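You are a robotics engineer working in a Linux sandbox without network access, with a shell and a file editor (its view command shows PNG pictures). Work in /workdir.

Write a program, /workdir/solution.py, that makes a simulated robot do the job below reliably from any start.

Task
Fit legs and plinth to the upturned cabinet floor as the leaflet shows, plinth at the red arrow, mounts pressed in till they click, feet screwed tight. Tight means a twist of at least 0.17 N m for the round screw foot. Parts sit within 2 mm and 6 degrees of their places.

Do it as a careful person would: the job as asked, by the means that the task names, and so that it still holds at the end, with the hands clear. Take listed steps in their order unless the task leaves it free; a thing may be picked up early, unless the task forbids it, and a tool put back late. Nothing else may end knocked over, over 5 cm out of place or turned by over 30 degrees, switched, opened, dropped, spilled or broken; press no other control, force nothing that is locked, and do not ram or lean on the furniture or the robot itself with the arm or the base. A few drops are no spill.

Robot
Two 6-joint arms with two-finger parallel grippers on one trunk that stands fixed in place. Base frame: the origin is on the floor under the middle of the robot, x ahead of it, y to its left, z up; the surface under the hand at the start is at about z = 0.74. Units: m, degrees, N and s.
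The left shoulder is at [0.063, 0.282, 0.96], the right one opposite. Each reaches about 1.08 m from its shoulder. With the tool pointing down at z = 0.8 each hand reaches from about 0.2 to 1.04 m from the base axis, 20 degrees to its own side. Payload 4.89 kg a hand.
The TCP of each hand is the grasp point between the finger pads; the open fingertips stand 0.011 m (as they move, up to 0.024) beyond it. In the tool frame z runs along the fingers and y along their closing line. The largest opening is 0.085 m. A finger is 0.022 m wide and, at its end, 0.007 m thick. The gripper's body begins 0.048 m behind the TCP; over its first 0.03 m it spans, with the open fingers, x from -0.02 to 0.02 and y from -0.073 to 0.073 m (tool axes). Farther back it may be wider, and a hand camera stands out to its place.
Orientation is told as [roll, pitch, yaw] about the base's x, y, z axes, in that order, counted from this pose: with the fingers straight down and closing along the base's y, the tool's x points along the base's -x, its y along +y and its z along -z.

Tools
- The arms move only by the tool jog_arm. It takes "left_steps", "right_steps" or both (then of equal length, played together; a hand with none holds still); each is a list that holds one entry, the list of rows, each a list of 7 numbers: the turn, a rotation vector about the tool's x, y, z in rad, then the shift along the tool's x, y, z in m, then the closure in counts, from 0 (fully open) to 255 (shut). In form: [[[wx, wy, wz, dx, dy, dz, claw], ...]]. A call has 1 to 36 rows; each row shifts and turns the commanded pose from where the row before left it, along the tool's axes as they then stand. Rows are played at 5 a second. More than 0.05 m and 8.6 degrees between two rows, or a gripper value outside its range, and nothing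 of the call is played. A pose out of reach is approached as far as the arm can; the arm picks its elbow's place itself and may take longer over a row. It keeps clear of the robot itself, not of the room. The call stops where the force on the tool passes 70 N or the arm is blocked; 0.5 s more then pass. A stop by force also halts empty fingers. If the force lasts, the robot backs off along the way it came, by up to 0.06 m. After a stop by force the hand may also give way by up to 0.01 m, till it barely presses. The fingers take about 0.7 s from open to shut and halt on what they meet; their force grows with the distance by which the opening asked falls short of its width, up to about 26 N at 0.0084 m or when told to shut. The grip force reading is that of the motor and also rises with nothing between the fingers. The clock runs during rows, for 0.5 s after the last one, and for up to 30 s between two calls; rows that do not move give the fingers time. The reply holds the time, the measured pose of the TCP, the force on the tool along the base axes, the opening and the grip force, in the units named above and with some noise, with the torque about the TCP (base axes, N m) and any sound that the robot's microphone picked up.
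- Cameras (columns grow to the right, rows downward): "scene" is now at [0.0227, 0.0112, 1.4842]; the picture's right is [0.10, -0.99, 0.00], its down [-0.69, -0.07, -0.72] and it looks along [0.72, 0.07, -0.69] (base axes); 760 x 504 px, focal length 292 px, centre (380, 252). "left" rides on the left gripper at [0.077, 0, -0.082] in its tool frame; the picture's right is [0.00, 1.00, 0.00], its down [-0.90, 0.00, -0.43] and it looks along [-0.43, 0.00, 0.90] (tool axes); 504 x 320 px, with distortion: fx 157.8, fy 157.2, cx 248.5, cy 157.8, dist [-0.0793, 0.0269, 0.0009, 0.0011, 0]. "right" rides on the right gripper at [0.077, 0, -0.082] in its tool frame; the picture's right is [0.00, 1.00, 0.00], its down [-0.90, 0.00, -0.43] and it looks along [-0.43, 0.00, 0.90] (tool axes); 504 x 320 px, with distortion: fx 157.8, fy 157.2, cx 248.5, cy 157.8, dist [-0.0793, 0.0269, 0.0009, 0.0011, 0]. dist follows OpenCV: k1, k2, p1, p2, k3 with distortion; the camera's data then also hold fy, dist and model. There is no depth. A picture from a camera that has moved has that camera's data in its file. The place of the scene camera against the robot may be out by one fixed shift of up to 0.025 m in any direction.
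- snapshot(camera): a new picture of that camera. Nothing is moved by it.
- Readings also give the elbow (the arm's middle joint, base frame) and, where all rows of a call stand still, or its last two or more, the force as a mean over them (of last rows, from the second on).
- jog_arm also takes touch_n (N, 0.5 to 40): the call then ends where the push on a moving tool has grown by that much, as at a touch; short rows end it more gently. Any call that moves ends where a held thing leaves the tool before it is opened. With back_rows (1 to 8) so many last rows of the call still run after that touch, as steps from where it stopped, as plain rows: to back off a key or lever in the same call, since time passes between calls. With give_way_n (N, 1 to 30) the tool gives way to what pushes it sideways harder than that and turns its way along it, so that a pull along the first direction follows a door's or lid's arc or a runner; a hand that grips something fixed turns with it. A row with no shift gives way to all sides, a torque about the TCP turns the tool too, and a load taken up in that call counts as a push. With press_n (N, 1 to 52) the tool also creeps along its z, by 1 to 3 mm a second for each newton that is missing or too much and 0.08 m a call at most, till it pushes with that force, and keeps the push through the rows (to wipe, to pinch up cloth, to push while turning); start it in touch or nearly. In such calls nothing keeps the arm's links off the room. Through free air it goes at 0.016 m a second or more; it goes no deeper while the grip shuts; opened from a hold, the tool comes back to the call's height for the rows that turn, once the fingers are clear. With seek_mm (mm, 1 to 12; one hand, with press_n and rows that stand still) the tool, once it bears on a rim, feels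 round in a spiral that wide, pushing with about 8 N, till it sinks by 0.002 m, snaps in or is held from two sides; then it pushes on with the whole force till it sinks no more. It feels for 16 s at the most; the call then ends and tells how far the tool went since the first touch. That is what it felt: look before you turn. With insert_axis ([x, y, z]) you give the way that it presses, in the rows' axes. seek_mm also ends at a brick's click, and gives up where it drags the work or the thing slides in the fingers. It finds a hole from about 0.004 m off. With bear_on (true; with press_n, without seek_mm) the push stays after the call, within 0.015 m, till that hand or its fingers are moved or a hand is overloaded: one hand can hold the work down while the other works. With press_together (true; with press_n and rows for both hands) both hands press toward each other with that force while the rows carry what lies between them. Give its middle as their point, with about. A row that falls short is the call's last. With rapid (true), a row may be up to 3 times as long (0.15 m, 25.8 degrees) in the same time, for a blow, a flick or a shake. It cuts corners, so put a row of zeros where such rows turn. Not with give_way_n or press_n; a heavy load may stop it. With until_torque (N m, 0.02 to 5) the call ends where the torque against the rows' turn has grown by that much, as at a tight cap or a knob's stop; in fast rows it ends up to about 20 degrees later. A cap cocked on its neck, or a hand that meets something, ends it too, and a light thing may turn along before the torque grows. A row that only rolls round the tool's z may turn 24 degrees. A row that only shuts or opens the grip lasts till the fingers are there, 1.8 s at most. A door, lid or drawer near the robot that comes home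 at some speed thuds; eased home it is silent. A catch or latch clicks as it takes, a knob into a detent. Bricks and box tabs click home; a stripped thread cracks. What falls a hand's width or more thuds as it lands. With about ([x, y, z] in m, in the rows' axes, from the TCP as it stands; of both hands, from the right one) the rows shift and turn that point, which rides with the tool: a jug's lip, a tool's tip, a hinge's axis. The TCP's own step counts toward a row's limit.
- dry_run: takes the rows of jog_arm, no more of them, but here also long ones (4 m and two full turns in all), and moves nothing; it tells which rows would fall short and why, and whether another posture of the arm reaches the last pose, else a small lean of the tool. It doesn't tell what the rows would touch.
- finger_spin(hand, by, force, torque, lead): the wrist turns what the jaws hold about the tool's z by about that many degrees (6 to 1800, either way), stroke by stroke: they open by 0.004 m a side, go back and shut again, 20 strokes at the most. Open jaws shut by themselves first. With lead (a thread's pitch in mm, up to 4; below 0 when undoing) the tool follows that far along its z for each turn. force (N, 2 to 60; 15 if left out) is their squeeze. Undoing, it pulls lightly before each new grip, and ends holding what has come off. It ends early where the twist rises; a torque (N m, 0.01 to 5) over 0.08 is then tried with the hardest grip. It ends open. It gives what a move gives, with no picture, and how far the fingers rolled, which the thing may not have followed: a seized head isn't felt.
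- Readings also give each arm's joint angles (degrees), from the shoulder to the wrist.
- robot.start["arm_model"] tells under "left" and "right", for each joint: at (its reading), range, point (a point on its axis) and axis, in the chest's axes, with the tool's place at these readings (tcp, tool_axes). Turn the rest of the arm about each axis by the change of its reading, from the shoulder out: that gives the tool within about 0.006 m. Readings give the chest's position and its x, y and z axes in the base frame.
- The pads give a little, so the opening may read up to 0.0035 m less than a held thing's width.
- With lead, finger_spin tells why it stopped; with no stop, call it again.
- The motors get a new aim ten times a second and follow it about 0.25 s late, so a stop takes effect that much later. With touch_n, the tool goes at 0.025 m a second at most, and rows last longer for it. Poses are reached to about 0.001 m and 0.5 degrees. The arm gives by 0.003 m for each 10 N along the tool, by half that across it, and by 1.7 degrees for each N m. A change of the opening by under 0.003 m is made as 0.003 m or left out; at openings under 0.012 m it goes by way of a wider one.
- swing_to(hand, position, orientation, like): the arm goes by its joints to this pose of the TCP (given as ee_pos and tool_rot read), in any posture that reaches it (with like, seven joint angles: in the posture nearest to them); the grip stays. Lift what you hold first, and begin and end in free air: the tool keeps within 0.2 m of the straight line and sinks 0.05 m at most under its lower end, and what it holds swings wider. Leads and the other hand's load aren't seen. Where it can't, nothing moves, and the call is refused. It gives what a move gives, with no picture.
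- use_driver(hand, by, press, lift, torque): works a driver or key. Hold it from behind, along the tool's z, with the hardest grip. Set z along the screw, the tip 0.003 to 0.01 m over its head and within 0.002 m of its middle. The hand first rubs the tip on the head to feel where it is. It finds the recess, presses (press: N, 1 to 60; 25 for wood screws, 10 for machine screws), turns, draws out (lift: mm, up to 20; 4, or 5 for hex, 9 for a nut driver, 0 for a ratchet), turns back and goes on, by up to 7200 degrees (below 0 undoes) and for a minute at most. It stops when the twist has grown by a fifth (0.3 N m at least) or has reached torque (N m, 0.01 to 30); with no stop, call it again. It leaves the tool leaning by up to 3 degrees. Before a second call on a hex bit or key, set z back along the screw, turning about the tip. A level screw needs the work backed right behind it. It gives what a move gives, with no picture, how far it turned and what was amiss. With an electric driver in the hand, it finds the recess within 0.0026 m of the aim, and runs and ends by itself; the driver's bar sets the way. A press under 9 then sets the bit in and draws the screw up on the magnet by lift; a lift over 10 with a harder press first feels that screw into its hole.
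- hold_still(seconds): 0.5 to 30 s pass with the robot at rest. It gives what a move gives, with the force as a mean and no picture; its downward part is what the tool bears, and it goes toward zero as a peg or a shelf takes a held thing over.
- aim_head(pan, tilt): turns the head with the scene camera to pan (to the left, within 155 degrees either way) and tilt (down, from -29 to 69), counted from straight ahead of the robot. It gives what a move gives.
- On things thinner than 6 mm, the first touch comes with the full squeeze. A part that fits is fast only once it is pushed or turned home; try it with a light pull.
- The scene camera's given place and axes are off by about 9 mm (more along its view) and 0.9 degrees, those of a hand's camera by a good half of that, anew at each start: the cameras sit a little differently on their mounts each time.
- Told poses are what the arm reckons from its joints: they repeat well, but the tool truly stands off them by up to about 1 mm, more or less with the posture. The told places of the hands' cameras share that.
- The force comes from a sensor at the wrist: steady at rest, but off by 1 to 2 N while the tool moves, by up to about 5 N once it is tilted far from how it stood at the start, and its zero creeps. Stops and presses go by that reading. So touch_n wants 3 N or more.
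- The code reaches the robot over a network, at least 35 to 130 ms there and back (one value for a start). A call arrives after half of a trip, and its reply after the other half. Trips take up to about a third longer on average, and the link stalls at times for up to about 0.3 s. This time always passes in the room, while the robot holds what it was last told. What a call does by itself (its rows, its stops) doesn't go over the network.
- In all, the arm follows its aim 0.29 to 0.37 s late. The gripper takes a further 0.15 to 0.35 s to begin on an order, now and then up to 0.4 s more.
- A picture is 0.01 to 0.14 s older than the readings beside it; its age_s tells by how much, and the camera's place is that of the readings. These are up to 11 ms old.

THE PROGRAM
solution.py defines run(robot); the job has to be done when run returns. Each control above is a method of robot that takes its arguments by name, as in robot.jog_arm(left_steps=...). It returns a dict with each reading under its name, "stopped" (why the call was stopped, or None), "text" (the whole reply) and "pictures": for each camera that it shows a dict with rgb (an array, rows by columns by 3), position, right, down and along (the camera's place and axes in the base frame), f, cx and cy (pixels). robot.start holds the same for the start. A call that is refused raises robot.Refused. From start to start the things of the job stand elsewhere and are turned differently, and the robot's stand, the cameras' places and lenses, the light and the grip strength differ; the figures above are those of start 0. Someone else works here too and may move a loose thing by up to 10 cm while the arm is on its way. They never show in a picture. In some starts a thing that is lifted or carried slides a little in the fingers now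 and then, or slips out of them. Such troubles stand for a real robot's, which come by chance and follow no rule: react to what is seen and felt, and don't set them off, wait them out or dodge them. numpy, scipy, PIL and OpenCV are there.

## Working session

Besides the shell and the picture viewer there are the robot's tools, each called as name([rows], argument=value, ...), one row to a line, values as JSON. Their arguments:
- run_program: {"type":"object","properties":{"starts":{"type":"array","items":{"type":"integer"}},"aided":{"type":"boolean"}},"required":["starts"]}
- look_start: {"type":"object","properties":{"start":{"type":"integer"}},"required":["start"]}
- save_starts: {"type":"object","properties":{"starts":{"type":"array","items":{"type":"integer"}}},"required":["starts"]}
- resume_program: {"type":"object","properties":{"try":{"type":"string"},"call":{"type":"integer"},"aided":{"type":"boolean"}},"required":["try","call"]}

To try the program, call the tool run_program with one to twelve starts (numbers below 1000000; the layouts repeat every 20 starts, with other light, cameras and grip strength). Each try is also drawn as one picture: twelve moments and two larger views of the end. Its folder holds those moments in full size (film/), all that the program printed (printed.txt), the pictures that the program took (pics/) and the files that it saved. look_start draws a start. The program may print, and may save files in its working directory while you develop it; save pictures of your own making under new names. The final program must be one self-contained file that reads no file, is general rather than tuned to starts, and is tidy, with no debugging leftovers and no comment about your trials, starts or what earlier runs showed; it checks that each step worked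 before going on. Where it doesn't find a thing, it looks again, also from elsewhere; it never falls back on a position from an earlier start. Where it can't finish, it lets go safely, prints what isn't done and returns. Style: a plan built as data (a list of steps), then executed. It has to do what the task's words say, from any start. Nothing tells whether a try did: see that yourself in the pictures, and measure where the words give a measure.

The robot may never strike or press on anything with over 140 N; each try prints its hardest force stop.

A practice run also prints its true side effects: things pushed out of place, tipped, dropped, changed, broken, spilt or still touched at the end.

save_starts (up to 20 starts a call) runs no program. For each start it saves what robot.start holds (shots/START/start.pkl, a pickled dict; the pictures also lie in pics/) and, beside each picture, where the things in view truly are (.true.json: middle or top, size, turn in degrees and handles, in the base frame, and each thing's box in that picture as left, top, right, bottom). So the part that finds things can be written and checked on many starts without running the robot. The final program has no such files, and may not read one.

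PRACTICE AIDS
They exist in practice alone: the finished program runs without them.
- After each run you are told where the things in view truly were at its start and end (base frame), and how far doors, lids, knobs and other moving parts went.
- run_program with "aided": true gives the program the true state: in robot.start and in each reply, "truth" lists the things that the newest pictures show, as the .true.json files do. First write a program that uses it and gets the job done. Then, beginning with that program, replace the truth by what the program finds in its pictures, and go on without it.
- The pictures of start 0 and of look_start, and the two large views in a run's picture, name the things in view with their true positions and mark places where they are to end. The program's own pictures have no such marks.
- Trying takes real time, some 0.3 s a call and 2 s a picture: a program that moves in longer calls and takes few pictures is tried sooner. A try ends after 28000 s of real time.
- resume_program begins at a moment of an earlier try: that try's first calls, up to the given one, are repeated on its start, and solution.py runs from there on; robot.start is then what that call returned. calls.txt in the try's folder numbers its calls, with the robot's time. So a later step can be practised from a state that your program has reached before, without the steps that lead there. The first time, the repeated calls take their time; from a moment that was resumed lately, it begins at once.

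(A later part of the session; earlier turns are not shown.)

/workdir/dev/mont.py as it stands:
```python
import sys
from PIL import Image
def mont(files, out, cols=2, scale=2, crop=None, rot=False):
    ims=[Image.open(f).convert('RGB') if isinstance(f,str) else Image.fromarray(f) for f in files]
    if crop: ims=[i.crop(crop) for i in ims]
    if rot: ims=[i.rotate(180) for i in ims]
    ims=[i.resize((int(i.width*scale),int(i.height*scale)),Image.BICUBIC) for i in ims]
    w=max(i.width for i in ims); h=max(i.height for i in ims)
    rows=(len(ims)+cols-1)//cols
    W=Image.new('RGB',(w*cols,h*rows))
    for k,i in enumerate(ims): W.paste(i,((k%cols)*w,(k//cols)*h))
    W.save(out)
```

View /workdir/pics/a.png

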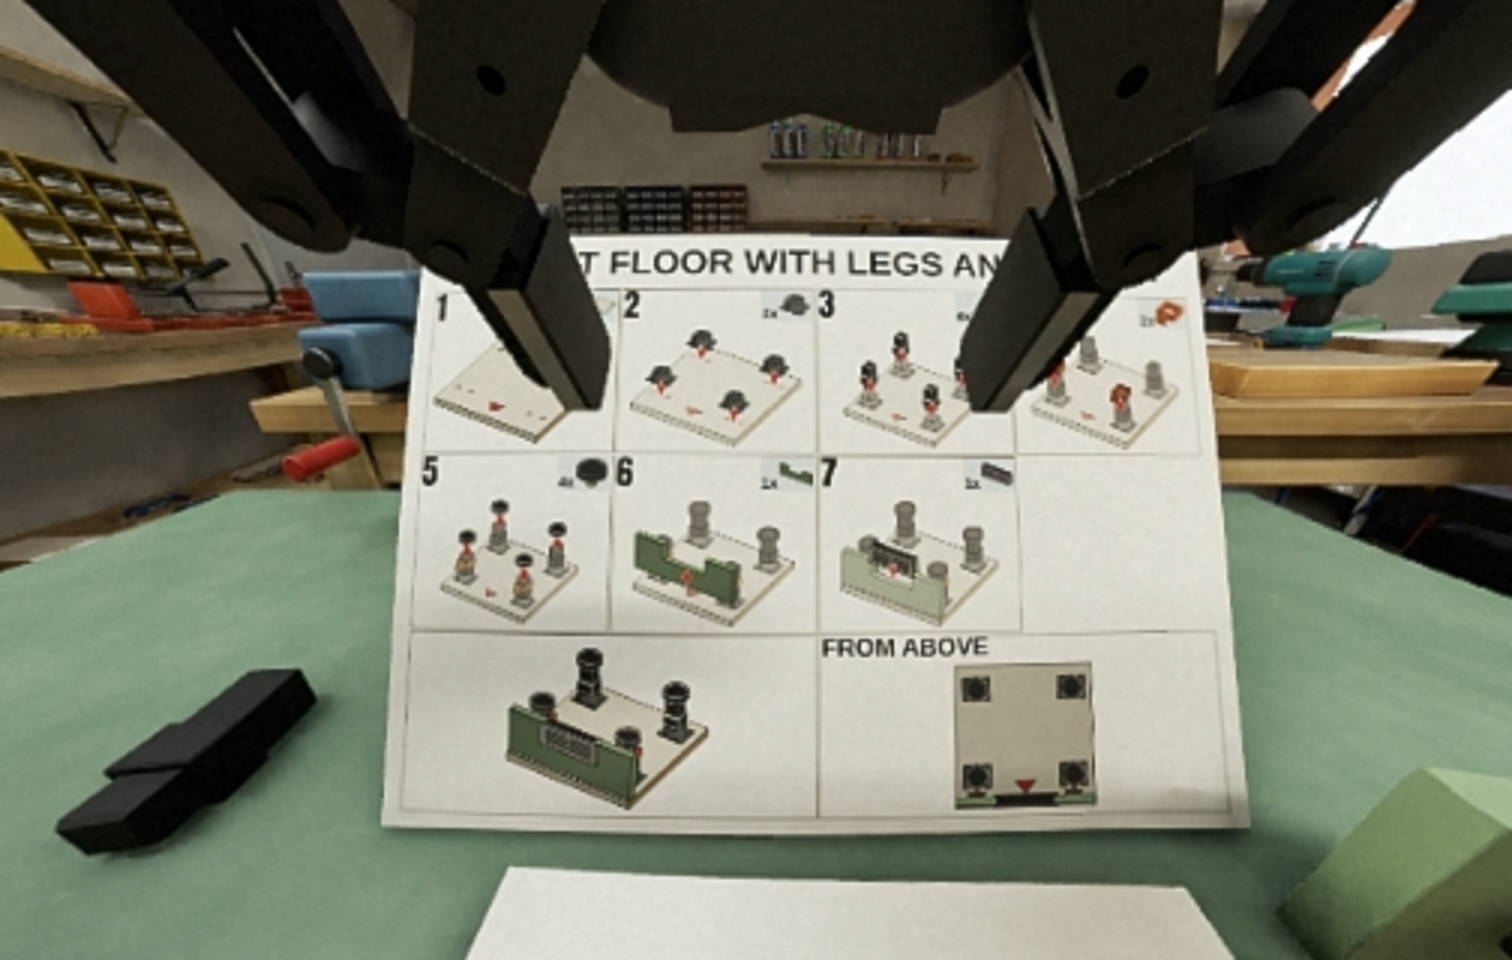

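```bash
cd /workdir; cat > dev/base0.py <<'EOF'
import time, pickle, os
import numpy as np
from scipy.spatial.transform import Rotation as Rot
R0 = np.diag([-1., 1., -1.])
def rpy_to_R(rpy): return Rot.from_euler('xyz', rpy, degrees=True).as_matrix() @ R0
def R_to_rpy(R): return Rot.from_matrix(R @ R0.T).as_euler('xyz', degrees=True)
CAM = np.array([0.077, 0, -0.082])
class Kin:
    def __init__(s, start, side):
        m = start['arm_model'][side]; k = [0, 1, 3, 4, 5, 6]
        s.at = np.radians(np.array(m['at'])[k]); s.lim = np.radians(np.array(m['range'])[k])
        s.pt = np.array(m['point'])[k] + start['chest position']; s.ax = np.array(m['axis'])[k]
        s.tcp = np.array(m['tcp']) + start['chest position']; s.R = np.array(m['tool_axes']).T
    def fk(s, q):
        R = np.eye(3); t = np.zeros(3); P = []; A = []
        for i in range(6):
            P.append(R @ s.pt[i] + t); A.append(R @ s.ax[i])
            r = Rot.from_rotvec(s.ax[i] * (q[i] - s.at[i])).as_matrix()
            t = R @ (s.pt[i] - r @ s.pt[i]) + t; R = R @ r
        return R @ s.tcp + t, R @ s.R, np.array(P), np.array(A)
    def ik(s, p, R, q):
        q = q.copy()
        for _ in range(40):
            p1, R1, P, A = s.fk(q)
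            e = np.r_[p - p1, Rot.from_matrix(R @ R1.T).as_rotvec()]
            if np.abs(e).max() < 1e-4: break
            J = np.vstack([np.cross(A, p1 - P).T, A.T])
            d = J.T @ np.linalg.solve(J @ J.T + 1e-4 * np.eye(6), e)
            q = np.clip(q + d * min(1, 0.4 / np.abs(d).max()), s.lim[:, 0], s.lim[:, 1])
        return q, np.abs(e).max() < 1e-3
SHOTS = []
class Arm:
    def __init__(s, robot, side):
        s.r = robot; s.side = side; s.claw = 0; s.update(robot.start); s.kin = Kin(robot.start, side) if 'arm_model' in robot.start else None
    def update(s, rep):
        s.rep = rep
        s.p = np.array(rep[s.side + '_ee_pos']); s.R = rpy_to_R(rep[s.side + '_tool_rot'])
        s.q = np.radians(np.array(rep[s.side + '_joint angles'])[[0, 1, 3, 4, 5, 6]])
    def go(s, p, R, step=0.045, ang=8., verbose=False, **kw):
        p = np.array(p, float)
        rv = Rot.from_matrix(s.R.T @ R).as_rotvec()
        n = int(max(1, np.ceil(np.linalg.norm(p - s.p) / step), np.ceil(np.degrees(np.linalg.norm(rv)) / ang)))
        rows = []
        for i in range(n):
            Ri = s.R @ Rot.from_rotvec(rv * i / n).as_matrix()
            rows.append(list(rv / n) + list(Ri.T @ (p - s.p) / n) + [s.claw])
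        for i in range(0, n, 36):
            rep = s.r.jog_arm(**{s.side + '_steps': [rows[i:i+36]]}, **kw)
            s.update(rep)
            if verbose or rep['stopped'] or np.linalg.norm(s.p - p) > 0.002:
                print('go', n, rep['stopped'], np.round((s.p - p) * 1000, 1), np.round(np.degrees(Rot.from_matrix(s.R.T @ R).as_rotvec()), 2))
        return rep
    def shot(s, tag='', settle=True):
        if settle: s.update(s.r.hold_still(seconds=0.5))
        pic = s.r.snapshot(camera=s.side)['pictures'][s.side]
        SHOTS.append(dict(pic, p=s.p, R=s.R, q=s.q, side=s.side, tag=tag, gap=s.rep[s.side + '_finger_gap']))
    def look(s, target, yaw, pitch, dist, off=18, zmin=0.85, tag=''):
        R = Rot.from_euler('z', yaw, degrees=True).as_matrix() @ rpy_to_R([0, pitch, 0])
        a = np.radians(off)
        d = R @ np.array([-np.sin(a), 0, np.cos(a)])
        c = np.array(target) - d * dist
        p = c - R @ CAM
        if min(p[2] - 0.015, c[2] - 0.03) < zmin:
            print('low', tag, p, c); return
        if not s.kin.ik(p, R, s.q)[1]:
            print('unreachable', tag); return
        s.go(p, R); s.shot(tag)
def dump(name='shots.pkl'):
    pickle.dump(SHOTS, open(name, 'wb'))
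EOF
cat dev/base0.py > solution.py; cat >> solution.py <<'EOF'
def run(robot):
    print(os.getcwd(), os.listdir('.'), os.cpu_count(), os.path.exists('/workdir/dev'))
    L = Arm(robot, 'left'); Rr = Arm(robot, 'right')
    F = np.array([0.707, 0.076, 0.76])
    for yaw, pitch, d in [(0, 0, .25), (0, -20, .25), (0, 25, .25), (-60, 0, .25), (-120, 0, .25), (-120, 20, .22), (-40, 10, .2), (60, 0, .25), (110, 15, .25), (30, 10, .2)]:
        L.look(F, yaw, pitch, d, off=5, tag='cal')
    L.go([0.6, 0.35, 1.0], rpy_to_R([0, 0, 0]))
    def around(A, t, tag, d, zmin, views):
        for yaw, pitch in views:
            A.look(t, yaw, pitch, d, zmin=zmin, tag=tag)
        A.go(A.p + [0, 0, 0.06], A.R)
        A.go(A.p, rpy_to_R([0, 0, 0]))
    V = [(0, 20), (0, -25), (60, -20), (110, -20), (0, 0), (-60, -20), (-120, -20)]
    around(L, [0.515, 0.375, 0.763], 'mount', 0.125, 0.785, V)
    around(L, [0.512, 0.293, 0.753], 'catch', 0.13, 0.785, V)
    around(L, [0.704, 0.541, 0.758], 'foot', 0.14, 0.79, V[:4])
    around(L, [0.724, 0.3, 0.81], 'leg', 0.135, 0.835, V)
    around(L, [0.773, 0.35, 0.78], 'vent', 0.17, 0.835, V)
    around(L, [0.907, 0.399, 0.757], 'lleg', 0.15, 0.80, V)
    L.go([0.6, 0.45, 1.05], rpy_to_R([0, 0, 0]))
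    for yaw, pitch, d in [(0, 0, .25), (0, -20, .25), (0, 25, .25), (60, 0, .25), (120, 0, .25), (120, 20, .22), (40, 10, .2), (-60, 0, .25), (-110, 15, .25), (-30, 10, .2)]:
        Rr.look(F, yaw, pitch, d, off=5, tag='cal')
    Rr.go([0.6, -0.3, 1.0], rpy_to_R([0, 0, 0]))
    around(Rr, [0.503, -0.332, 0.763], 'smount', 0.125, 0.785, V)
    around(Rr, [0.57, -0.145, 0.757], 'catch', 0.135, 0.79, V[:2])
    Rr.go([0.7, -0.3, 1.0], rpy_to_R([0, 0, 0]))
    around(Rr, [0.825, -0.251, 0.80], 'plinth', 0.2, 0.845, V)
    around(Rr, [0.815, -0.351, 0.80], 'bracket', 0.15, 0.84, [(0, 20), (0, 0), (0, -25), (60, -10), (-60, -10)])
    dump()
EOF
```

```text
(no output)
```

run_program(starts=[1])

```text
start 1: the program ran to its end; ended at 294 s after 216 calls; force stops 0; side effects: none; picture: runs/004_start1/film.png
truly, at the start (base frame, m): upturned cabinet floor middle [0.707, 0.076, 0.75], turned -91.0 degrees; square black leg middle [0.724, 0.3, 0.789], turned 85.0 degrees; square black leg middle [0.717, -0.126, 0.789], turned -161.0 degrees; square black leg middle [0.907, 0.399, 0.757], turned -169.0 degrees; square black leg middle [0.669, -0.184, 0.79], turned -90.0 degrees; orange plinth catch middle [0.512, 0.293, 0.753], turned -98.0 degrees; orange plinth catch middle [0.57, -0.145, 0.757], turned -90.0 degrees; green plinth middle [0.825, -0.251, 0.789], turned 87.0 degrees; silver plinth vent middle [0.773, 0.35, 0.774], turned -90.0 degrees; grey leg mount middle [0.607, 0.537, 0.762], turned 105.0 degrees; grey leg mount middle [0.515, 0.375, 0.763], turned 176.0 degrees; grey leg mount middle [0.581, -0.219, 0.768], turned -56.0 degrees; grey leg mount middle [0.503, -0.332, 0.763], turned -100.0 degrees; round screw foot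 middle [0.704, 0.541, 0.758], turned 69.0 degrees; round screw foot middle [0.675, 0.458, 0.767], turned -74.0 degrees; round screw foot middle [0.669, -0.262, 0.768], turned -90.0 degrees
truly, at the end (base frame, m): upturned cabinet floor middle [0.707, 0.076, 0.75], turned -91.0 degrees; square black leg middle [0.724, 0.3, 0.789], turned 85.0 degrees; square black leg middle [0.717, -0.126, 0.789], turned -161.0 degrees; square black leg middle [0.907, 0.399, 0.757], turned -169.0 degrees; square black leg middle [0.669, -0.184, 0.79], turned -90.0 degrees; orange plinth catch middle [0.512, 0.293, 0.753], turned -98.0 degrees; orange plinth catch middle [0.57, -0.145, 0.757], turned -90.0 degrees; green plinth middle [0.825, -0.251, 0.789], turned 87.0 degrees; silver plinth vent middle [0.773, 0.35, 0.774], turned -90.0 degrees; grey leg mount middle [0.607, 0.537, 0.762], turned 105.0 degrees; grey leg mount middle [0.515, 0.375, 0.763], turned 176.0 degrees; grey leg mount middle [0.581, -0.219, 0.768], turned -56.0 degrees; grey leg mount middle [0.503, -0.332, 0.763], turned -100.0 degrees; round screw foot middle [0.704, 0.541, 0.758], turned 69.0 degrees; round screw foot middle [0.675, 0.458, 0.767], turned -74.0 degrees; round screw foot middle [0.669, -0.262, 0.768], turned -90.0 degrees
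/workdir/runs/004_start1 ['.link', 'solution.py', 'printed.txt', 'pics'] 2 True
unreachable cal
low mount [0.56367312 0.375      0.78453351] [0.51936244 0.375      0.88792385]
low mount [0.55337288 0.375      0.79988206] [0.47637288 0.375      0.88188206]
low catch [0.56084761 0.293      0.77953046] [0.51653693 0.293      0.88292081]
low catch [0.54882779 0.293      0.79463735] [0.47182779 0.293      0.87663735]
low foot [0.75319661 0.541      0.79452437] [0.70888593 0.541      0.89791472]
low leg [0.77302211 0.3        0.84152742] [0.72871143 0.3        0.94491776]
low vent [0.82324359 0.35       0.84650609] [0.77893291 0.35       0.94989644]
low lleg [0.9565456  0.399      0.80351828] [0.91223492 0.399      0.90690862]
unreachable cal
unreachable cal
low smount [ 0.55167312 -0.332       0.78453351] [ 0.50736244 -0.332       0.88792385]
low smount [ 0.54137288 -0.332       0.79988206] [ 0.46437288 -0.332       0.88188206]
low catch [ 0.61902211 -0.145       0.78852742] [ 0.57471143 -0.145       0.89191776]
unreachable plinth
low bracket [ 0.8645456  -0.351       0.84651828] [ 0.82023492 -0.351       0.94990862]
```

```bash
cd /workdir; ls runs/; ls runs/004*; cat runs/004*/printed.txt; tail -2 runs/004*/calls.txt
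```

```text
002_start1
003_start1
004_start1
calls.txt
film
film.png
pics
printed.txt
shots.pkl
solution.py
/workdir/runs/004_start1 ['.link', 'solution.py', 'printed.txt', 'pics'] 2 True
unreachable cal
low mount [0.56367312 0.375      0.78453351] [0.51936244 0.375      0.88792385]
low mount [0.55337288 0.375      0.79988206] [0.47637288 0.375      0.88188206]
low catch [0.56084761 0.293      0.77953046] [0.51653693 0.293      0.88292081]
low catch [0.54882779 0.293      0.79463735] [0.47182779 0.293      0.87663735]
low foot [0.75319661 0.541      0.79452437] [0.70888593 0.541      0.89791472]
low leg [0.77302211 0.3        0.84152742] [0.72871143 0.3        0.94491776]
low vent [0.82324359 0.35       0.84650609] [0.77893291 0.35       0.94989644]
low lleg [0.9565456  0.399      0.80351828] [0.91223492 0.399      0.90690862]
unreachable cal
unreachable cal
low smount [ 0.55167312 -0.332       0.78453351] [ 0.50736244 -0.332       0.88792385]
low smount [ 0.54137288 -0.332       0.79988206] [ 0.46437288 -0.332       0.88188206]
low catch [ 0.61902211 -0.145       0.78852742] [ 0.57471143 -0.145       0.89191776]
unreachable plinth
low bracket [ 0.8645456  -0.351       0.84651828] [ 0.82023492 -0.351       0.94990862]
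215 291.0 s jog_arm
216 293.4 s jog_arm
```

```bash
cd /workdir; cat > dev/look.py <<'EOF'
import pickle, sys, numpy as np, cv2
sys.path.insert(0,'/workdir/dev')
from mont import mont
def proj(s,P):
    P=np.atleast_2d(P)-s['position']; c=np.c_[P@s['right'],P@s['down'],P@s['along']]
    K=np.array([[s['f'],0,s['cx']],[0,s['fy'],s['cy']],[0,0,1]])
    return cv2.projectPoints(c,np.zeros(3),np.zeros(3),K,np.array(s['dist']))[0].reshape(-1,2)
def crop(s,P,w,h=None,gamma=1):
    h=h or w
    u=proj(s,np.array(P,float))[0]
    im=cv2.getRectSubPix(s['rgb'],(w,h),(float(round(u[0])+.5*(w%2==0)),float(round(u[1])+.5*(h%2==0))))[::-1,::-1]
    return (255*(im/255.)**gamma).astype(np.uint8)
EOF
python3 -c "
import sys; sys.path.insert(0,'dev')
from look import *
S=pickle.load(open('runs/004_start1/shots.pkl','rb'))
print([(i,s['tag']) for i,s in enumerate(S)])
ims=[crop(s,[0.515, 0.375, 0.763],110) for s in S if s['tag']=='mount']+[crop(s,[0.503, -0.332, 0.763],110) for s in S if s['tag']=='smount']
mont(ims,'pics/a.png',4,4)
ims=[crop(s,[0.512, 0.293, 0.753] if s['side']=='left' else [0.57, -0.145, 0.757],110) for s in S if s['tag']=='catch']+[crop(s,[0.704, 0.541, 0.758],110,gamma=.6) for s in S if s['tag']=='foot']
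mont(ims,'pics/b.png',4,4)
"
```

```text
[(0, 'cal'), (1, 'cal'), (2, 'cal'), (3, 'cal'), (4, 'cal'), (5, 'cal'), (6, 'cal'), (7, 'cal'), (8, 'cal'), (9, 'mount'), (10, 'mount'), (11, 'mount'), (12, 'mount'), (13, 'mount'), (14, 'catch'), (15, 'catch'), (16, 'catch'), (17, 'catch'), (18, 'catch'), (19, 'foot'), (20, 'foot'), (21, 'foot'), (22, 'leg'), (23, 'leg'), (24, 'leg'), (25, 'leg'), (26, 'leg'), (27, 'leg'), (28, 'vent'), (29, 'vent'), (30, 'vent'), (31, 'vent'), (32, 'vent'), (33, 'vent'), (34, 'lleg'), (35, 'lleg'), (36, 'lleg'), (37, 'lleg'), (38, 'lleg'), (39, 'lleg'), (40, 'cal'), (41, 'cal'), (42, 'cal'), (43, 'cal'), (44, 'cal'), (45, 'cal'), (46, 'cal'), (47, 'cal'), (48, 'smount'), (49, 'smount'), (50, 'smount'), (51, 'smount'), (52, 'smount'), (53, 'catch'), (54, 'plinth'), (55, 'plinth'), (56, 'plinth'), (57, 'plinth'), (58, 'plinth'), (59, 'plinth'), (60, 'bracket'), (61, 'bracket'), (62, 'bracket'), (63, 'bracket')]
```

View /workdir/pics/a.png

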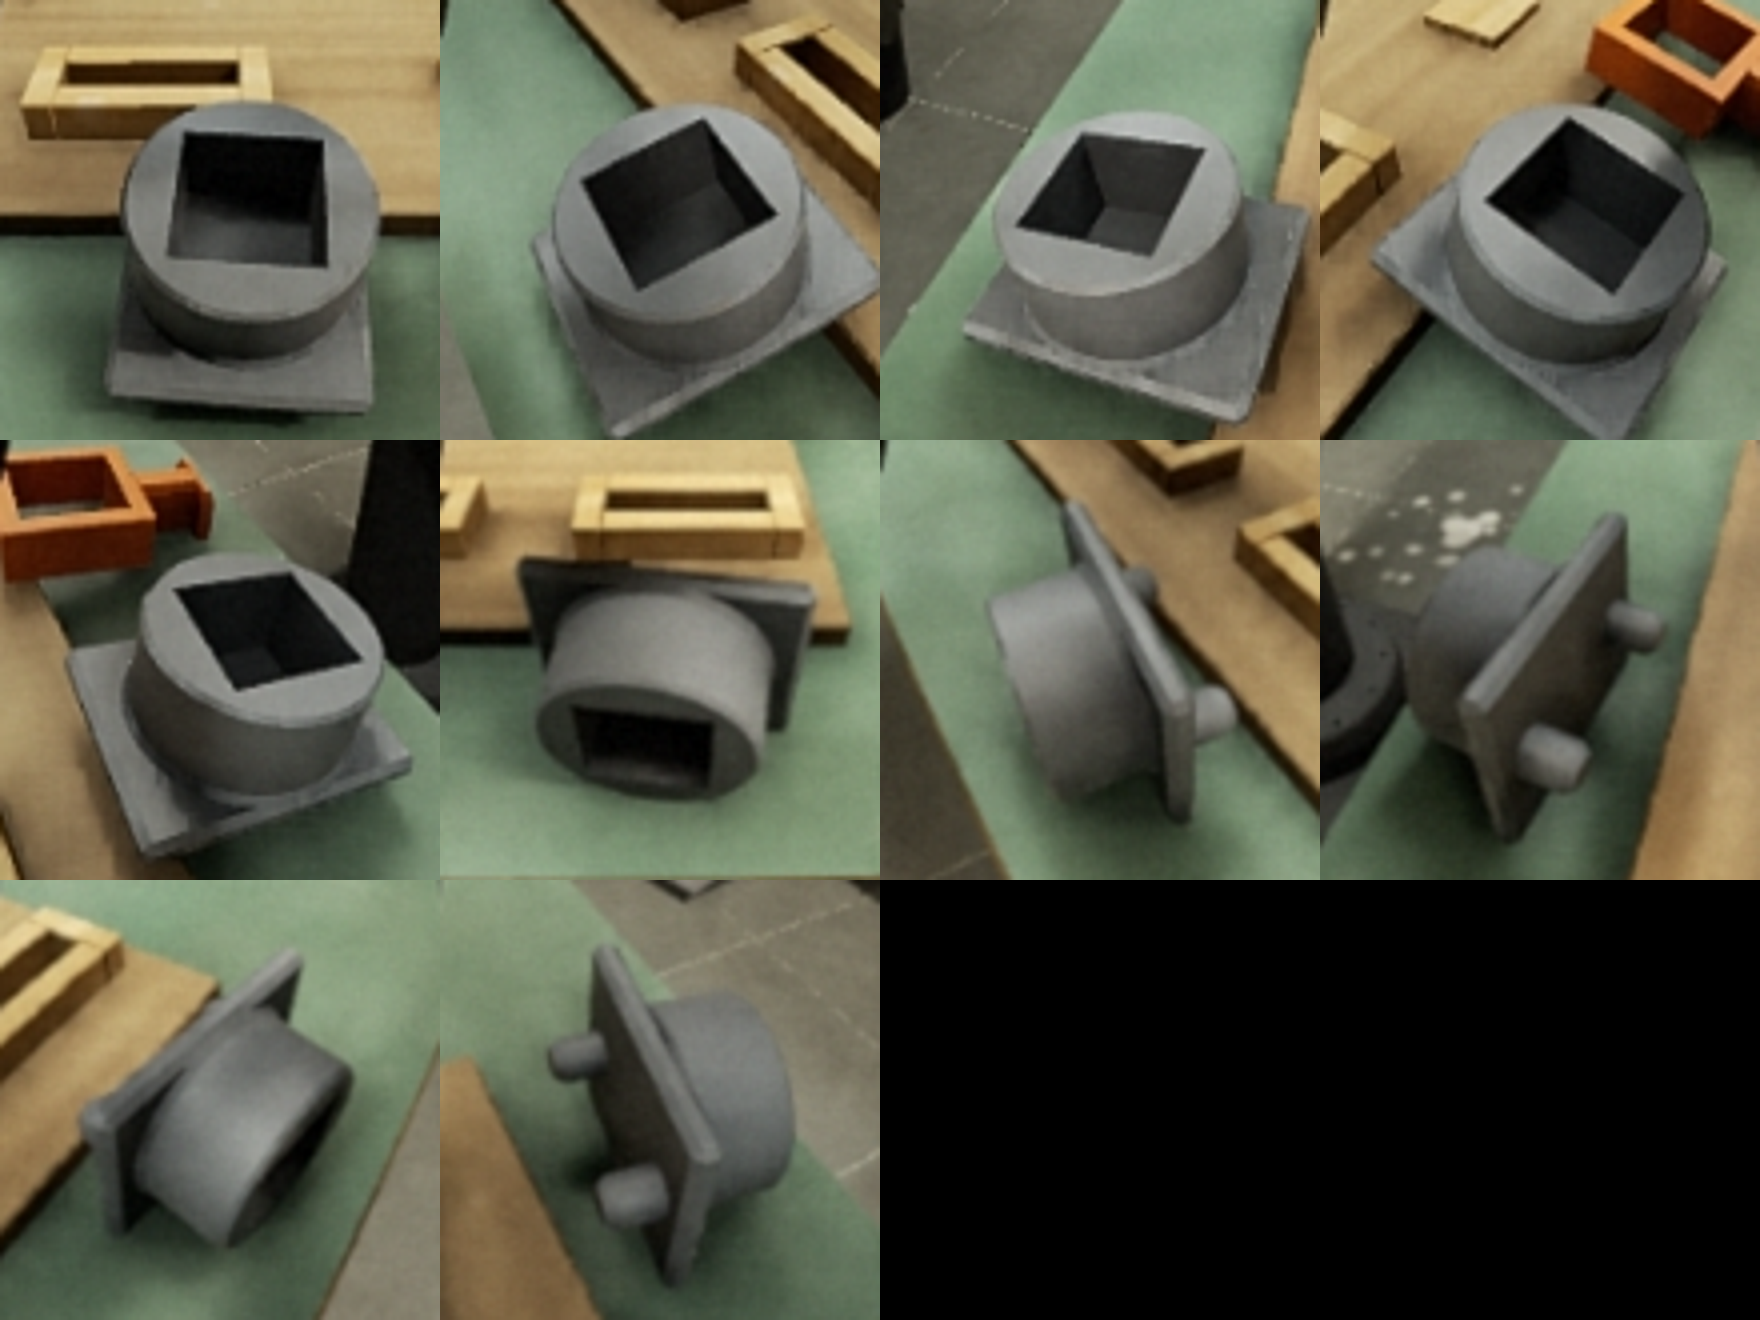

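View /workdir/pics/b.png

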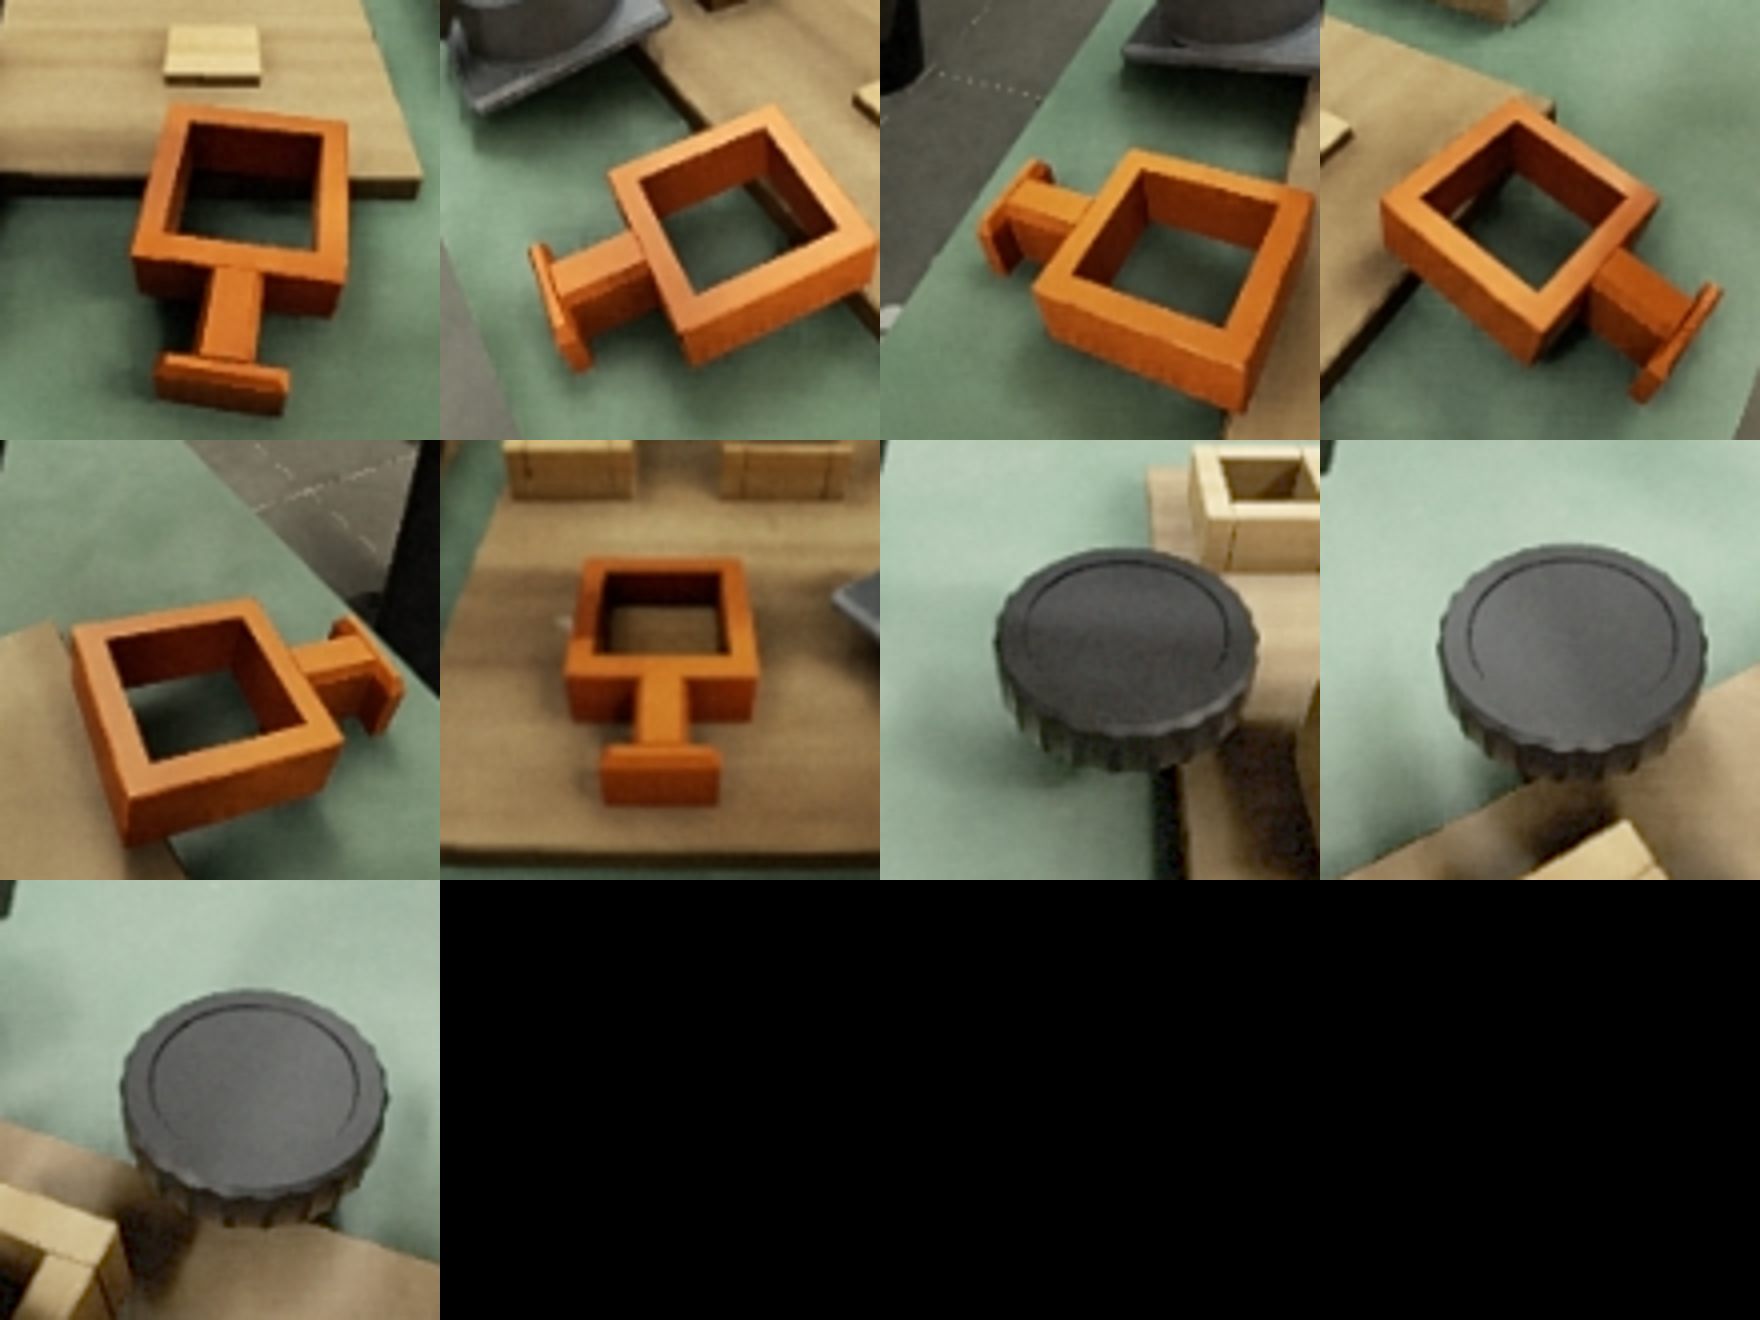

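```bash
cd /workdir; python3 -c "
import sys; sys.path.insert(0,'dev')
from look import *
S=pickle.load(open('runs/004_start1/shots.pkl','rb'))
ims=[crop(s,[0.724, 0.3, 0.79],130,gamma=.55) for s in S if s['tag']=='leg']+[crop(s,[0.907, 0.399, 0.757],130,gamma=.55) for s in S if s['tag']=='lleg']
mont(ims,'pics/a.png',4,3)
ims=[crop(s,[0.773, 0.35, 0.774],150,110,gamma=.8) for s in S if s['tag']=='vent']+[crop(s,[0.815, -0.351, 0.79],150,110,gamma=.6) for s in S if s['tag']=='bracket']+[crop(s,[0.825, -0.251, 0.789],150,110,gamma=.6) for s in S if s['tag']=='plinth'][:2]
mont(ims,'pics/b.png',3,3.5)
"
```

```text
(no output)
```

View /workdir/pics/a.png

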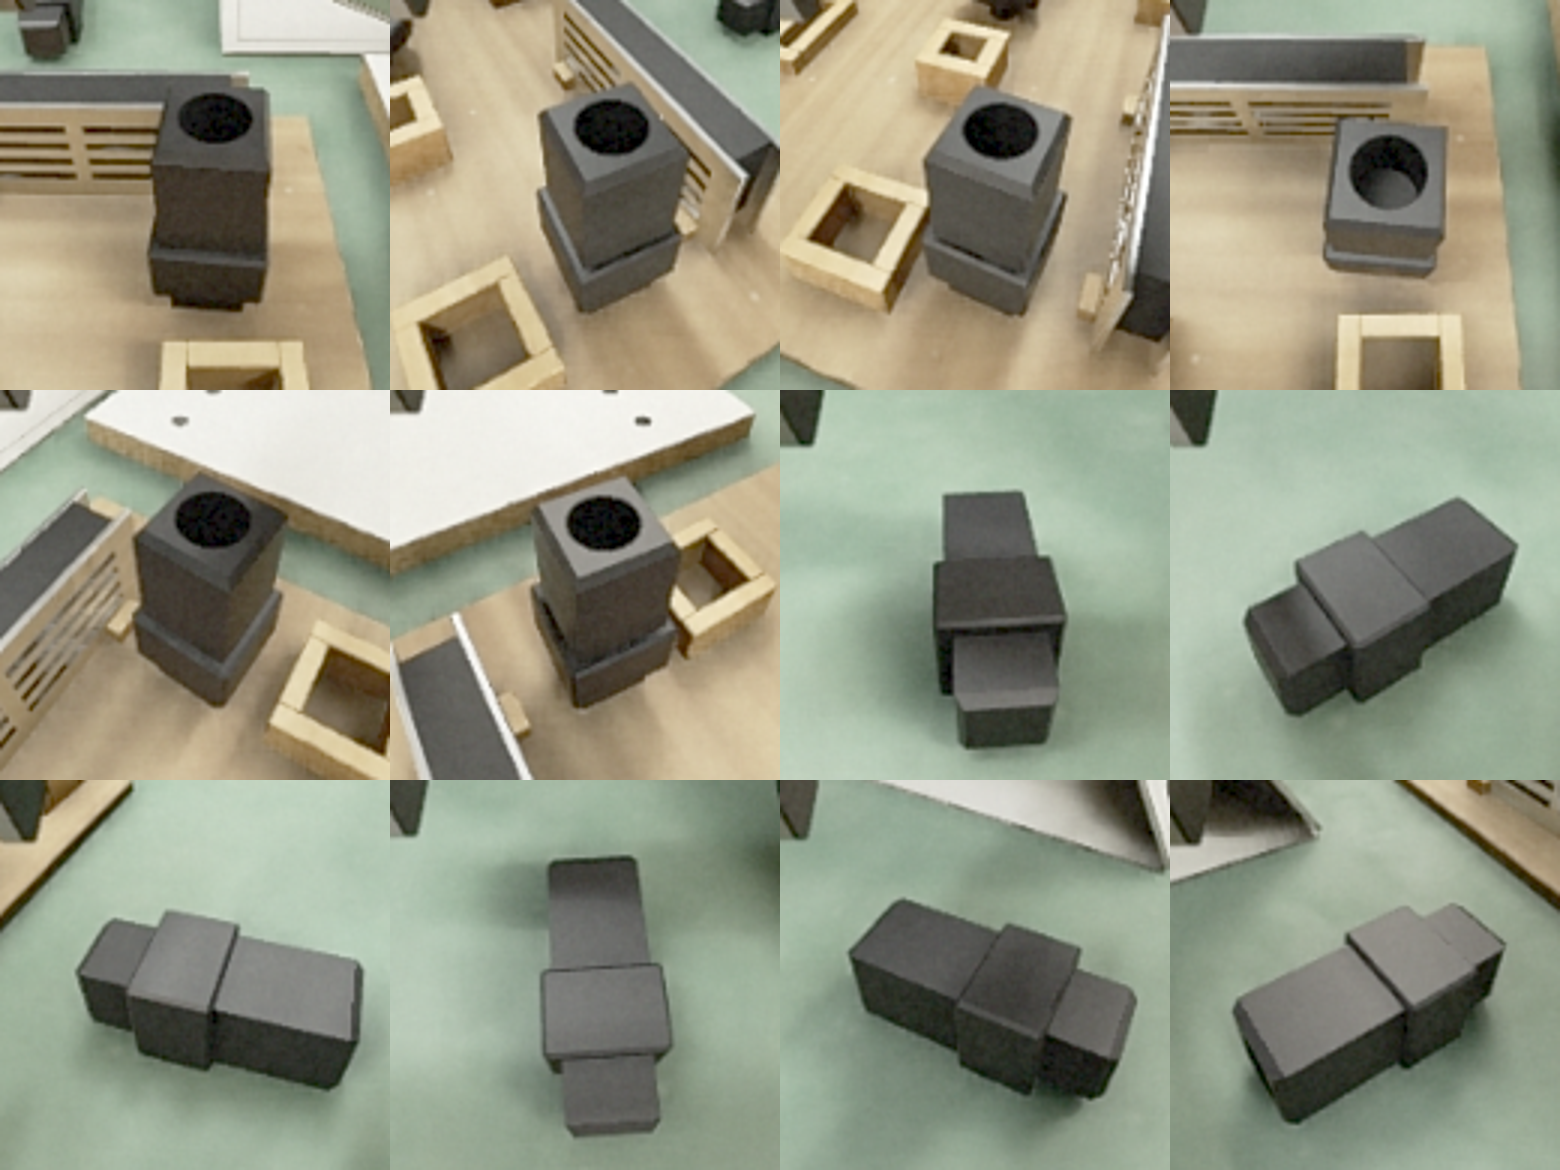

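View /workdir/pics/b.png

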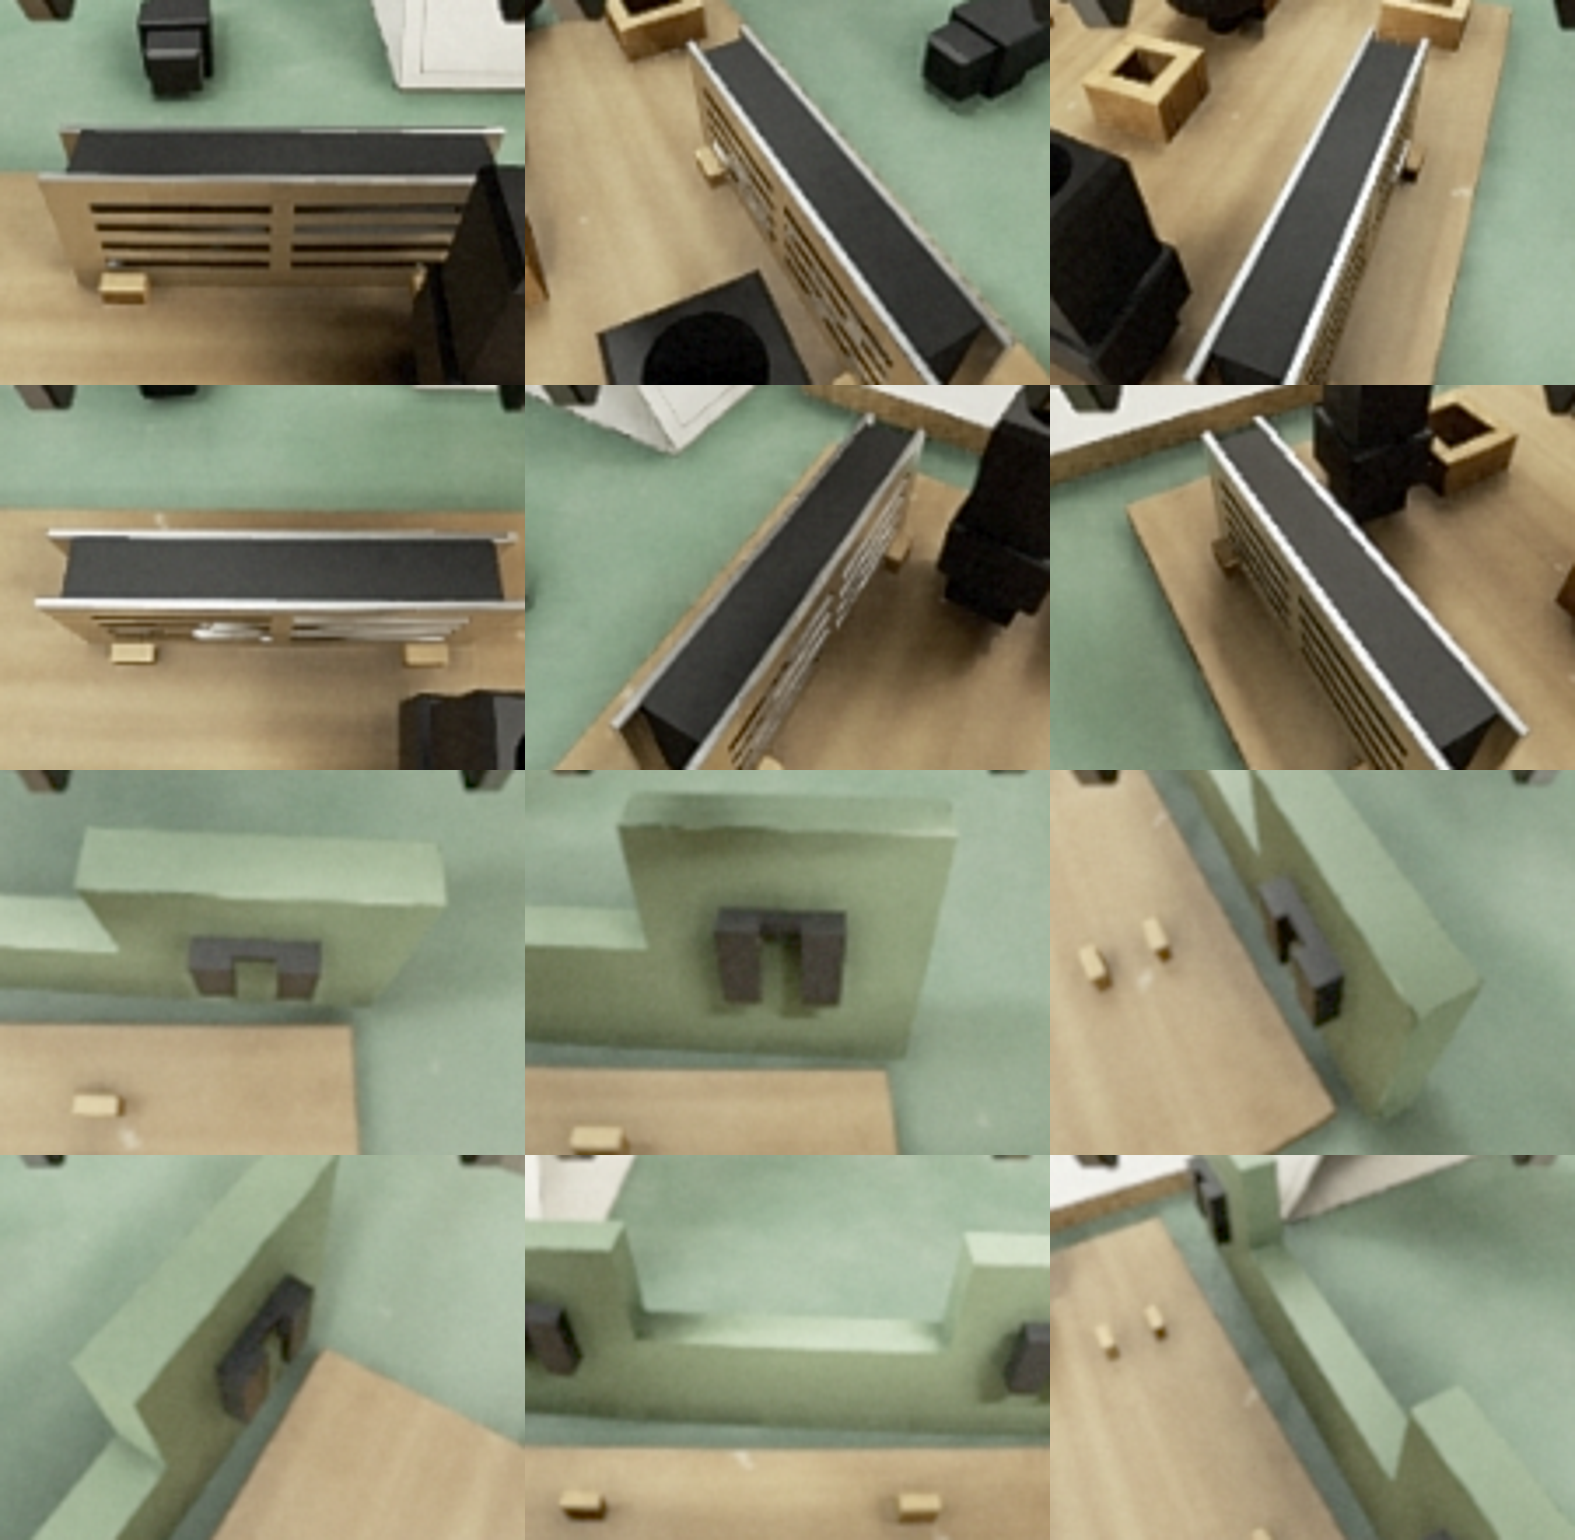

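```bash
cd /workdir; cat > dev/cal0.py <<'EOF'
import sys; sys.path.insert(0,'/workdir/dev')
from look import *
from scipy.spatial.transform import Rotation as Rot
from scipy.optimize import least_squares
S=pickle.load(open('runs/004_start1/shots.pkl','rb'))
def cam(s,d):
    R=np.c_[s['right'],s['down'],s['along']]
    return dict(s,position=s['position']+R@d[:3],**dict(zip(['right','down','along'],(R@Rot.from_rotvec(d[3:]).as_matrix()).T)))
def back(s,uv,z):
    K=np.array([[s['f'],0,s['cx']],[0,s['fy'],s['cy']],[0,0,1]])
    n=cv2.undistortPoints(np.array(uv,float).reshape(-1,1,2),K,np.array(s['dist'])).reshape(-1,2)
    d=np.c_[n,np.ones(len(n))]@np.array([s['right'],s['down'],s['along']])
    return s['position']+d*((z-s['position'][2])/d[:,2])[:,None]
F=np.array([0.707,0.076,0.76]); Ry=Rot.from_euler('z',-91,degrees=True).as_matrix()
def blobs(s):
    g=s['rgb'].astype(np.float32).mean(2)
    bg=cv2.morphologyEx(g,cv2.MORPH_CLOSE,np.ones((13,13),np.uint8))
    d=(bg-g)/np.maximum(bg,1)
    n,lab,st,c=cv2.connectedComponentsWithStats(((d>0.25)&(bg>150)).astype(np.uint8))
    out=[]
    for i in range(1,n):
        if 4<st[i,4]<120 and max(st[i,2:4])<13:
            m=cv2.dilate((lab==i).astype(np.uint8),np.ones((3,3)))>0
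            y,x=np.nonzero(m); w=np.clip(d[m]-0.08,0,0.4)
            out.append([(x*w).sum()/w.sum(),(y*w).sum()/w.sum()])
    return np.array(out)
if __name__=='__main__':
  D={}
  for side in ['left','right']:
    V=[s for s in S if s['tag']=='cal' and s['side']==side]
    obs=[]
    H0=np.array([[x,y] for x in(-.115,-.080,.080,.115) for y in(-.085,.10)])
    for k,s in enumerate(V):
        b=blobs(s); P=((back(s,b,0.76)-F)@Ry)[:,:2]
        if k==0: print(np.round(P[np.abs(P).max(1)<.135]*1000))
        for u,p in zip(b,P):
            e=np.linalg.norm(H0-p,axis=1)
            if e.min()<0.016: obs.append((k,e.argmin(),u))
    def res(x):
        H=np.c_[x[7:].reshape(8,2),np.zeros(8)]@Ry.T+F+[0,0,x[6]]
        C=[cam(s,x[:6]) for s in V]; U=[proj(c,H) for c in C]
        return np.concatenate([U[k][j]-u for k,j,u in obs])
    r=least_squares(res,np.r_[np.zeros(7),H0.ravel()],loss='soft_l1',f_scale=.3,x_scale=1e-3)
    cov=np.linalg.inv(r.jac.T@r.jac)*0.2**2
    print(side,len(obs),'rms',np.median(np.abs(r.fun)),r.fun.std(),'d',np.round(r.x[:3]*1e3,2),np.round(np.degrees(r.x[3:6]),2),'z',r.x[6]*1e3, 'sd',np.round(np.sqrt(np.diag(cov))[:7]*1e3,2))
    print(np.round(r.x[7:].reshape(8,2)*1e3,2).T)
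    for k in range(len(V)):
        e=np.array([r.fun.reshape(-1,2)[i] for i,o in enumerate(obs) if o[0]==k]); print(k,len(e),np.round(np.median(e,0),2),np.round(e.std(0),2))
    D[side]=r.x[:6]
  pickle.dump(D,open('dev/delta1.pkl','wb'))
EOF
python3 dev/cal0.py
```

```text
[[   4. -113.]
 [  17.  -99.]
 [ 122.  -86.]
 [  85.  -86.]
 [ -77.  -83.]
 [-113.  -83.]
 [ 124.   86.]
 [  87.   86.]
 [ -74.   88.]
 [-110.   89.]]
left 55 rms 0.08038954948968069 0.2203343916310309 d [4.48 4.83 5.58] [-0.2   0.16  0.13] z -0.28194078148944474 sd [0.27 0.42 0.75 1.06 1.87 4.21 0.21]
[[-117.25 -114.94  -81.21  -78.92   78.38   80.9   114.39  116.87]
 [ -74.68   95.13  -75.1    94.65  -77.42   92.47  -77.92   91.95]]
0 7 [ 0.09 -0.11] [0.06 0.04]
1 6 [-0.01  0.1 ] [0.14 0.1 ]
2 6 [ 0.07 -0.07] [0.11 0.76]
3 6 [-0.03 -0.01] [0.08 0.05]
4 6 [0.04 0.04] [0.04 0.05]
5 6 [0.02 0.05] [0.1  0.05]
6 7 [0.03 0.15] [0.07 0.14]
7 5 [0.1  0.03] [0.1  0.07]
8 6 [-0.13 -0.05] [0.06 0.09]
[[  -0. -103.]
 [  12.  -91.]
 [ -12.  -91.]
 [ 114.  -77.]
 [  79.  -77.]
 [ -78.  -77.]
 [-114.  -77.]
 [ 114.   89.]
 [  79.   90.]
 [ -78.   90.]
 [-113.   90.]]
right 59 rms 0.1029705562495522 0.348787542391637 d [ 0.76  2.13 -4.27] [-0.06 -0.24  0.3 ] z -0.10186960739693351 sd [0.3  0.46 0.94 1.16 1.9  4.24 0.23]
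[[-116.68 -115.14  -80.69  -79.18   79.16   80.88  115.16  116.94]
 [ -76.3    93.63  -76.58   93.32  -78.24   91.87  -78.58   91.39]]
0 8 [0.1  0.04] [0.05 0.05]
1 8 [ 0.01 -0.03] [0.15 0.12]
2 7 [-0.14  0.15] [0.14 0.09]
3 7 [ 0.15 -0.1 ] [0.06 0.1 ]
4 7 [ 0.12 -0.02] [0.09 0.07]
5 7 [0.03 0.07] [0.11 0.09]
6 8 [-0.13 -0.07] [0.05 0.42]
7 7 [-0.02  0.04] [0.05 1.19]
```

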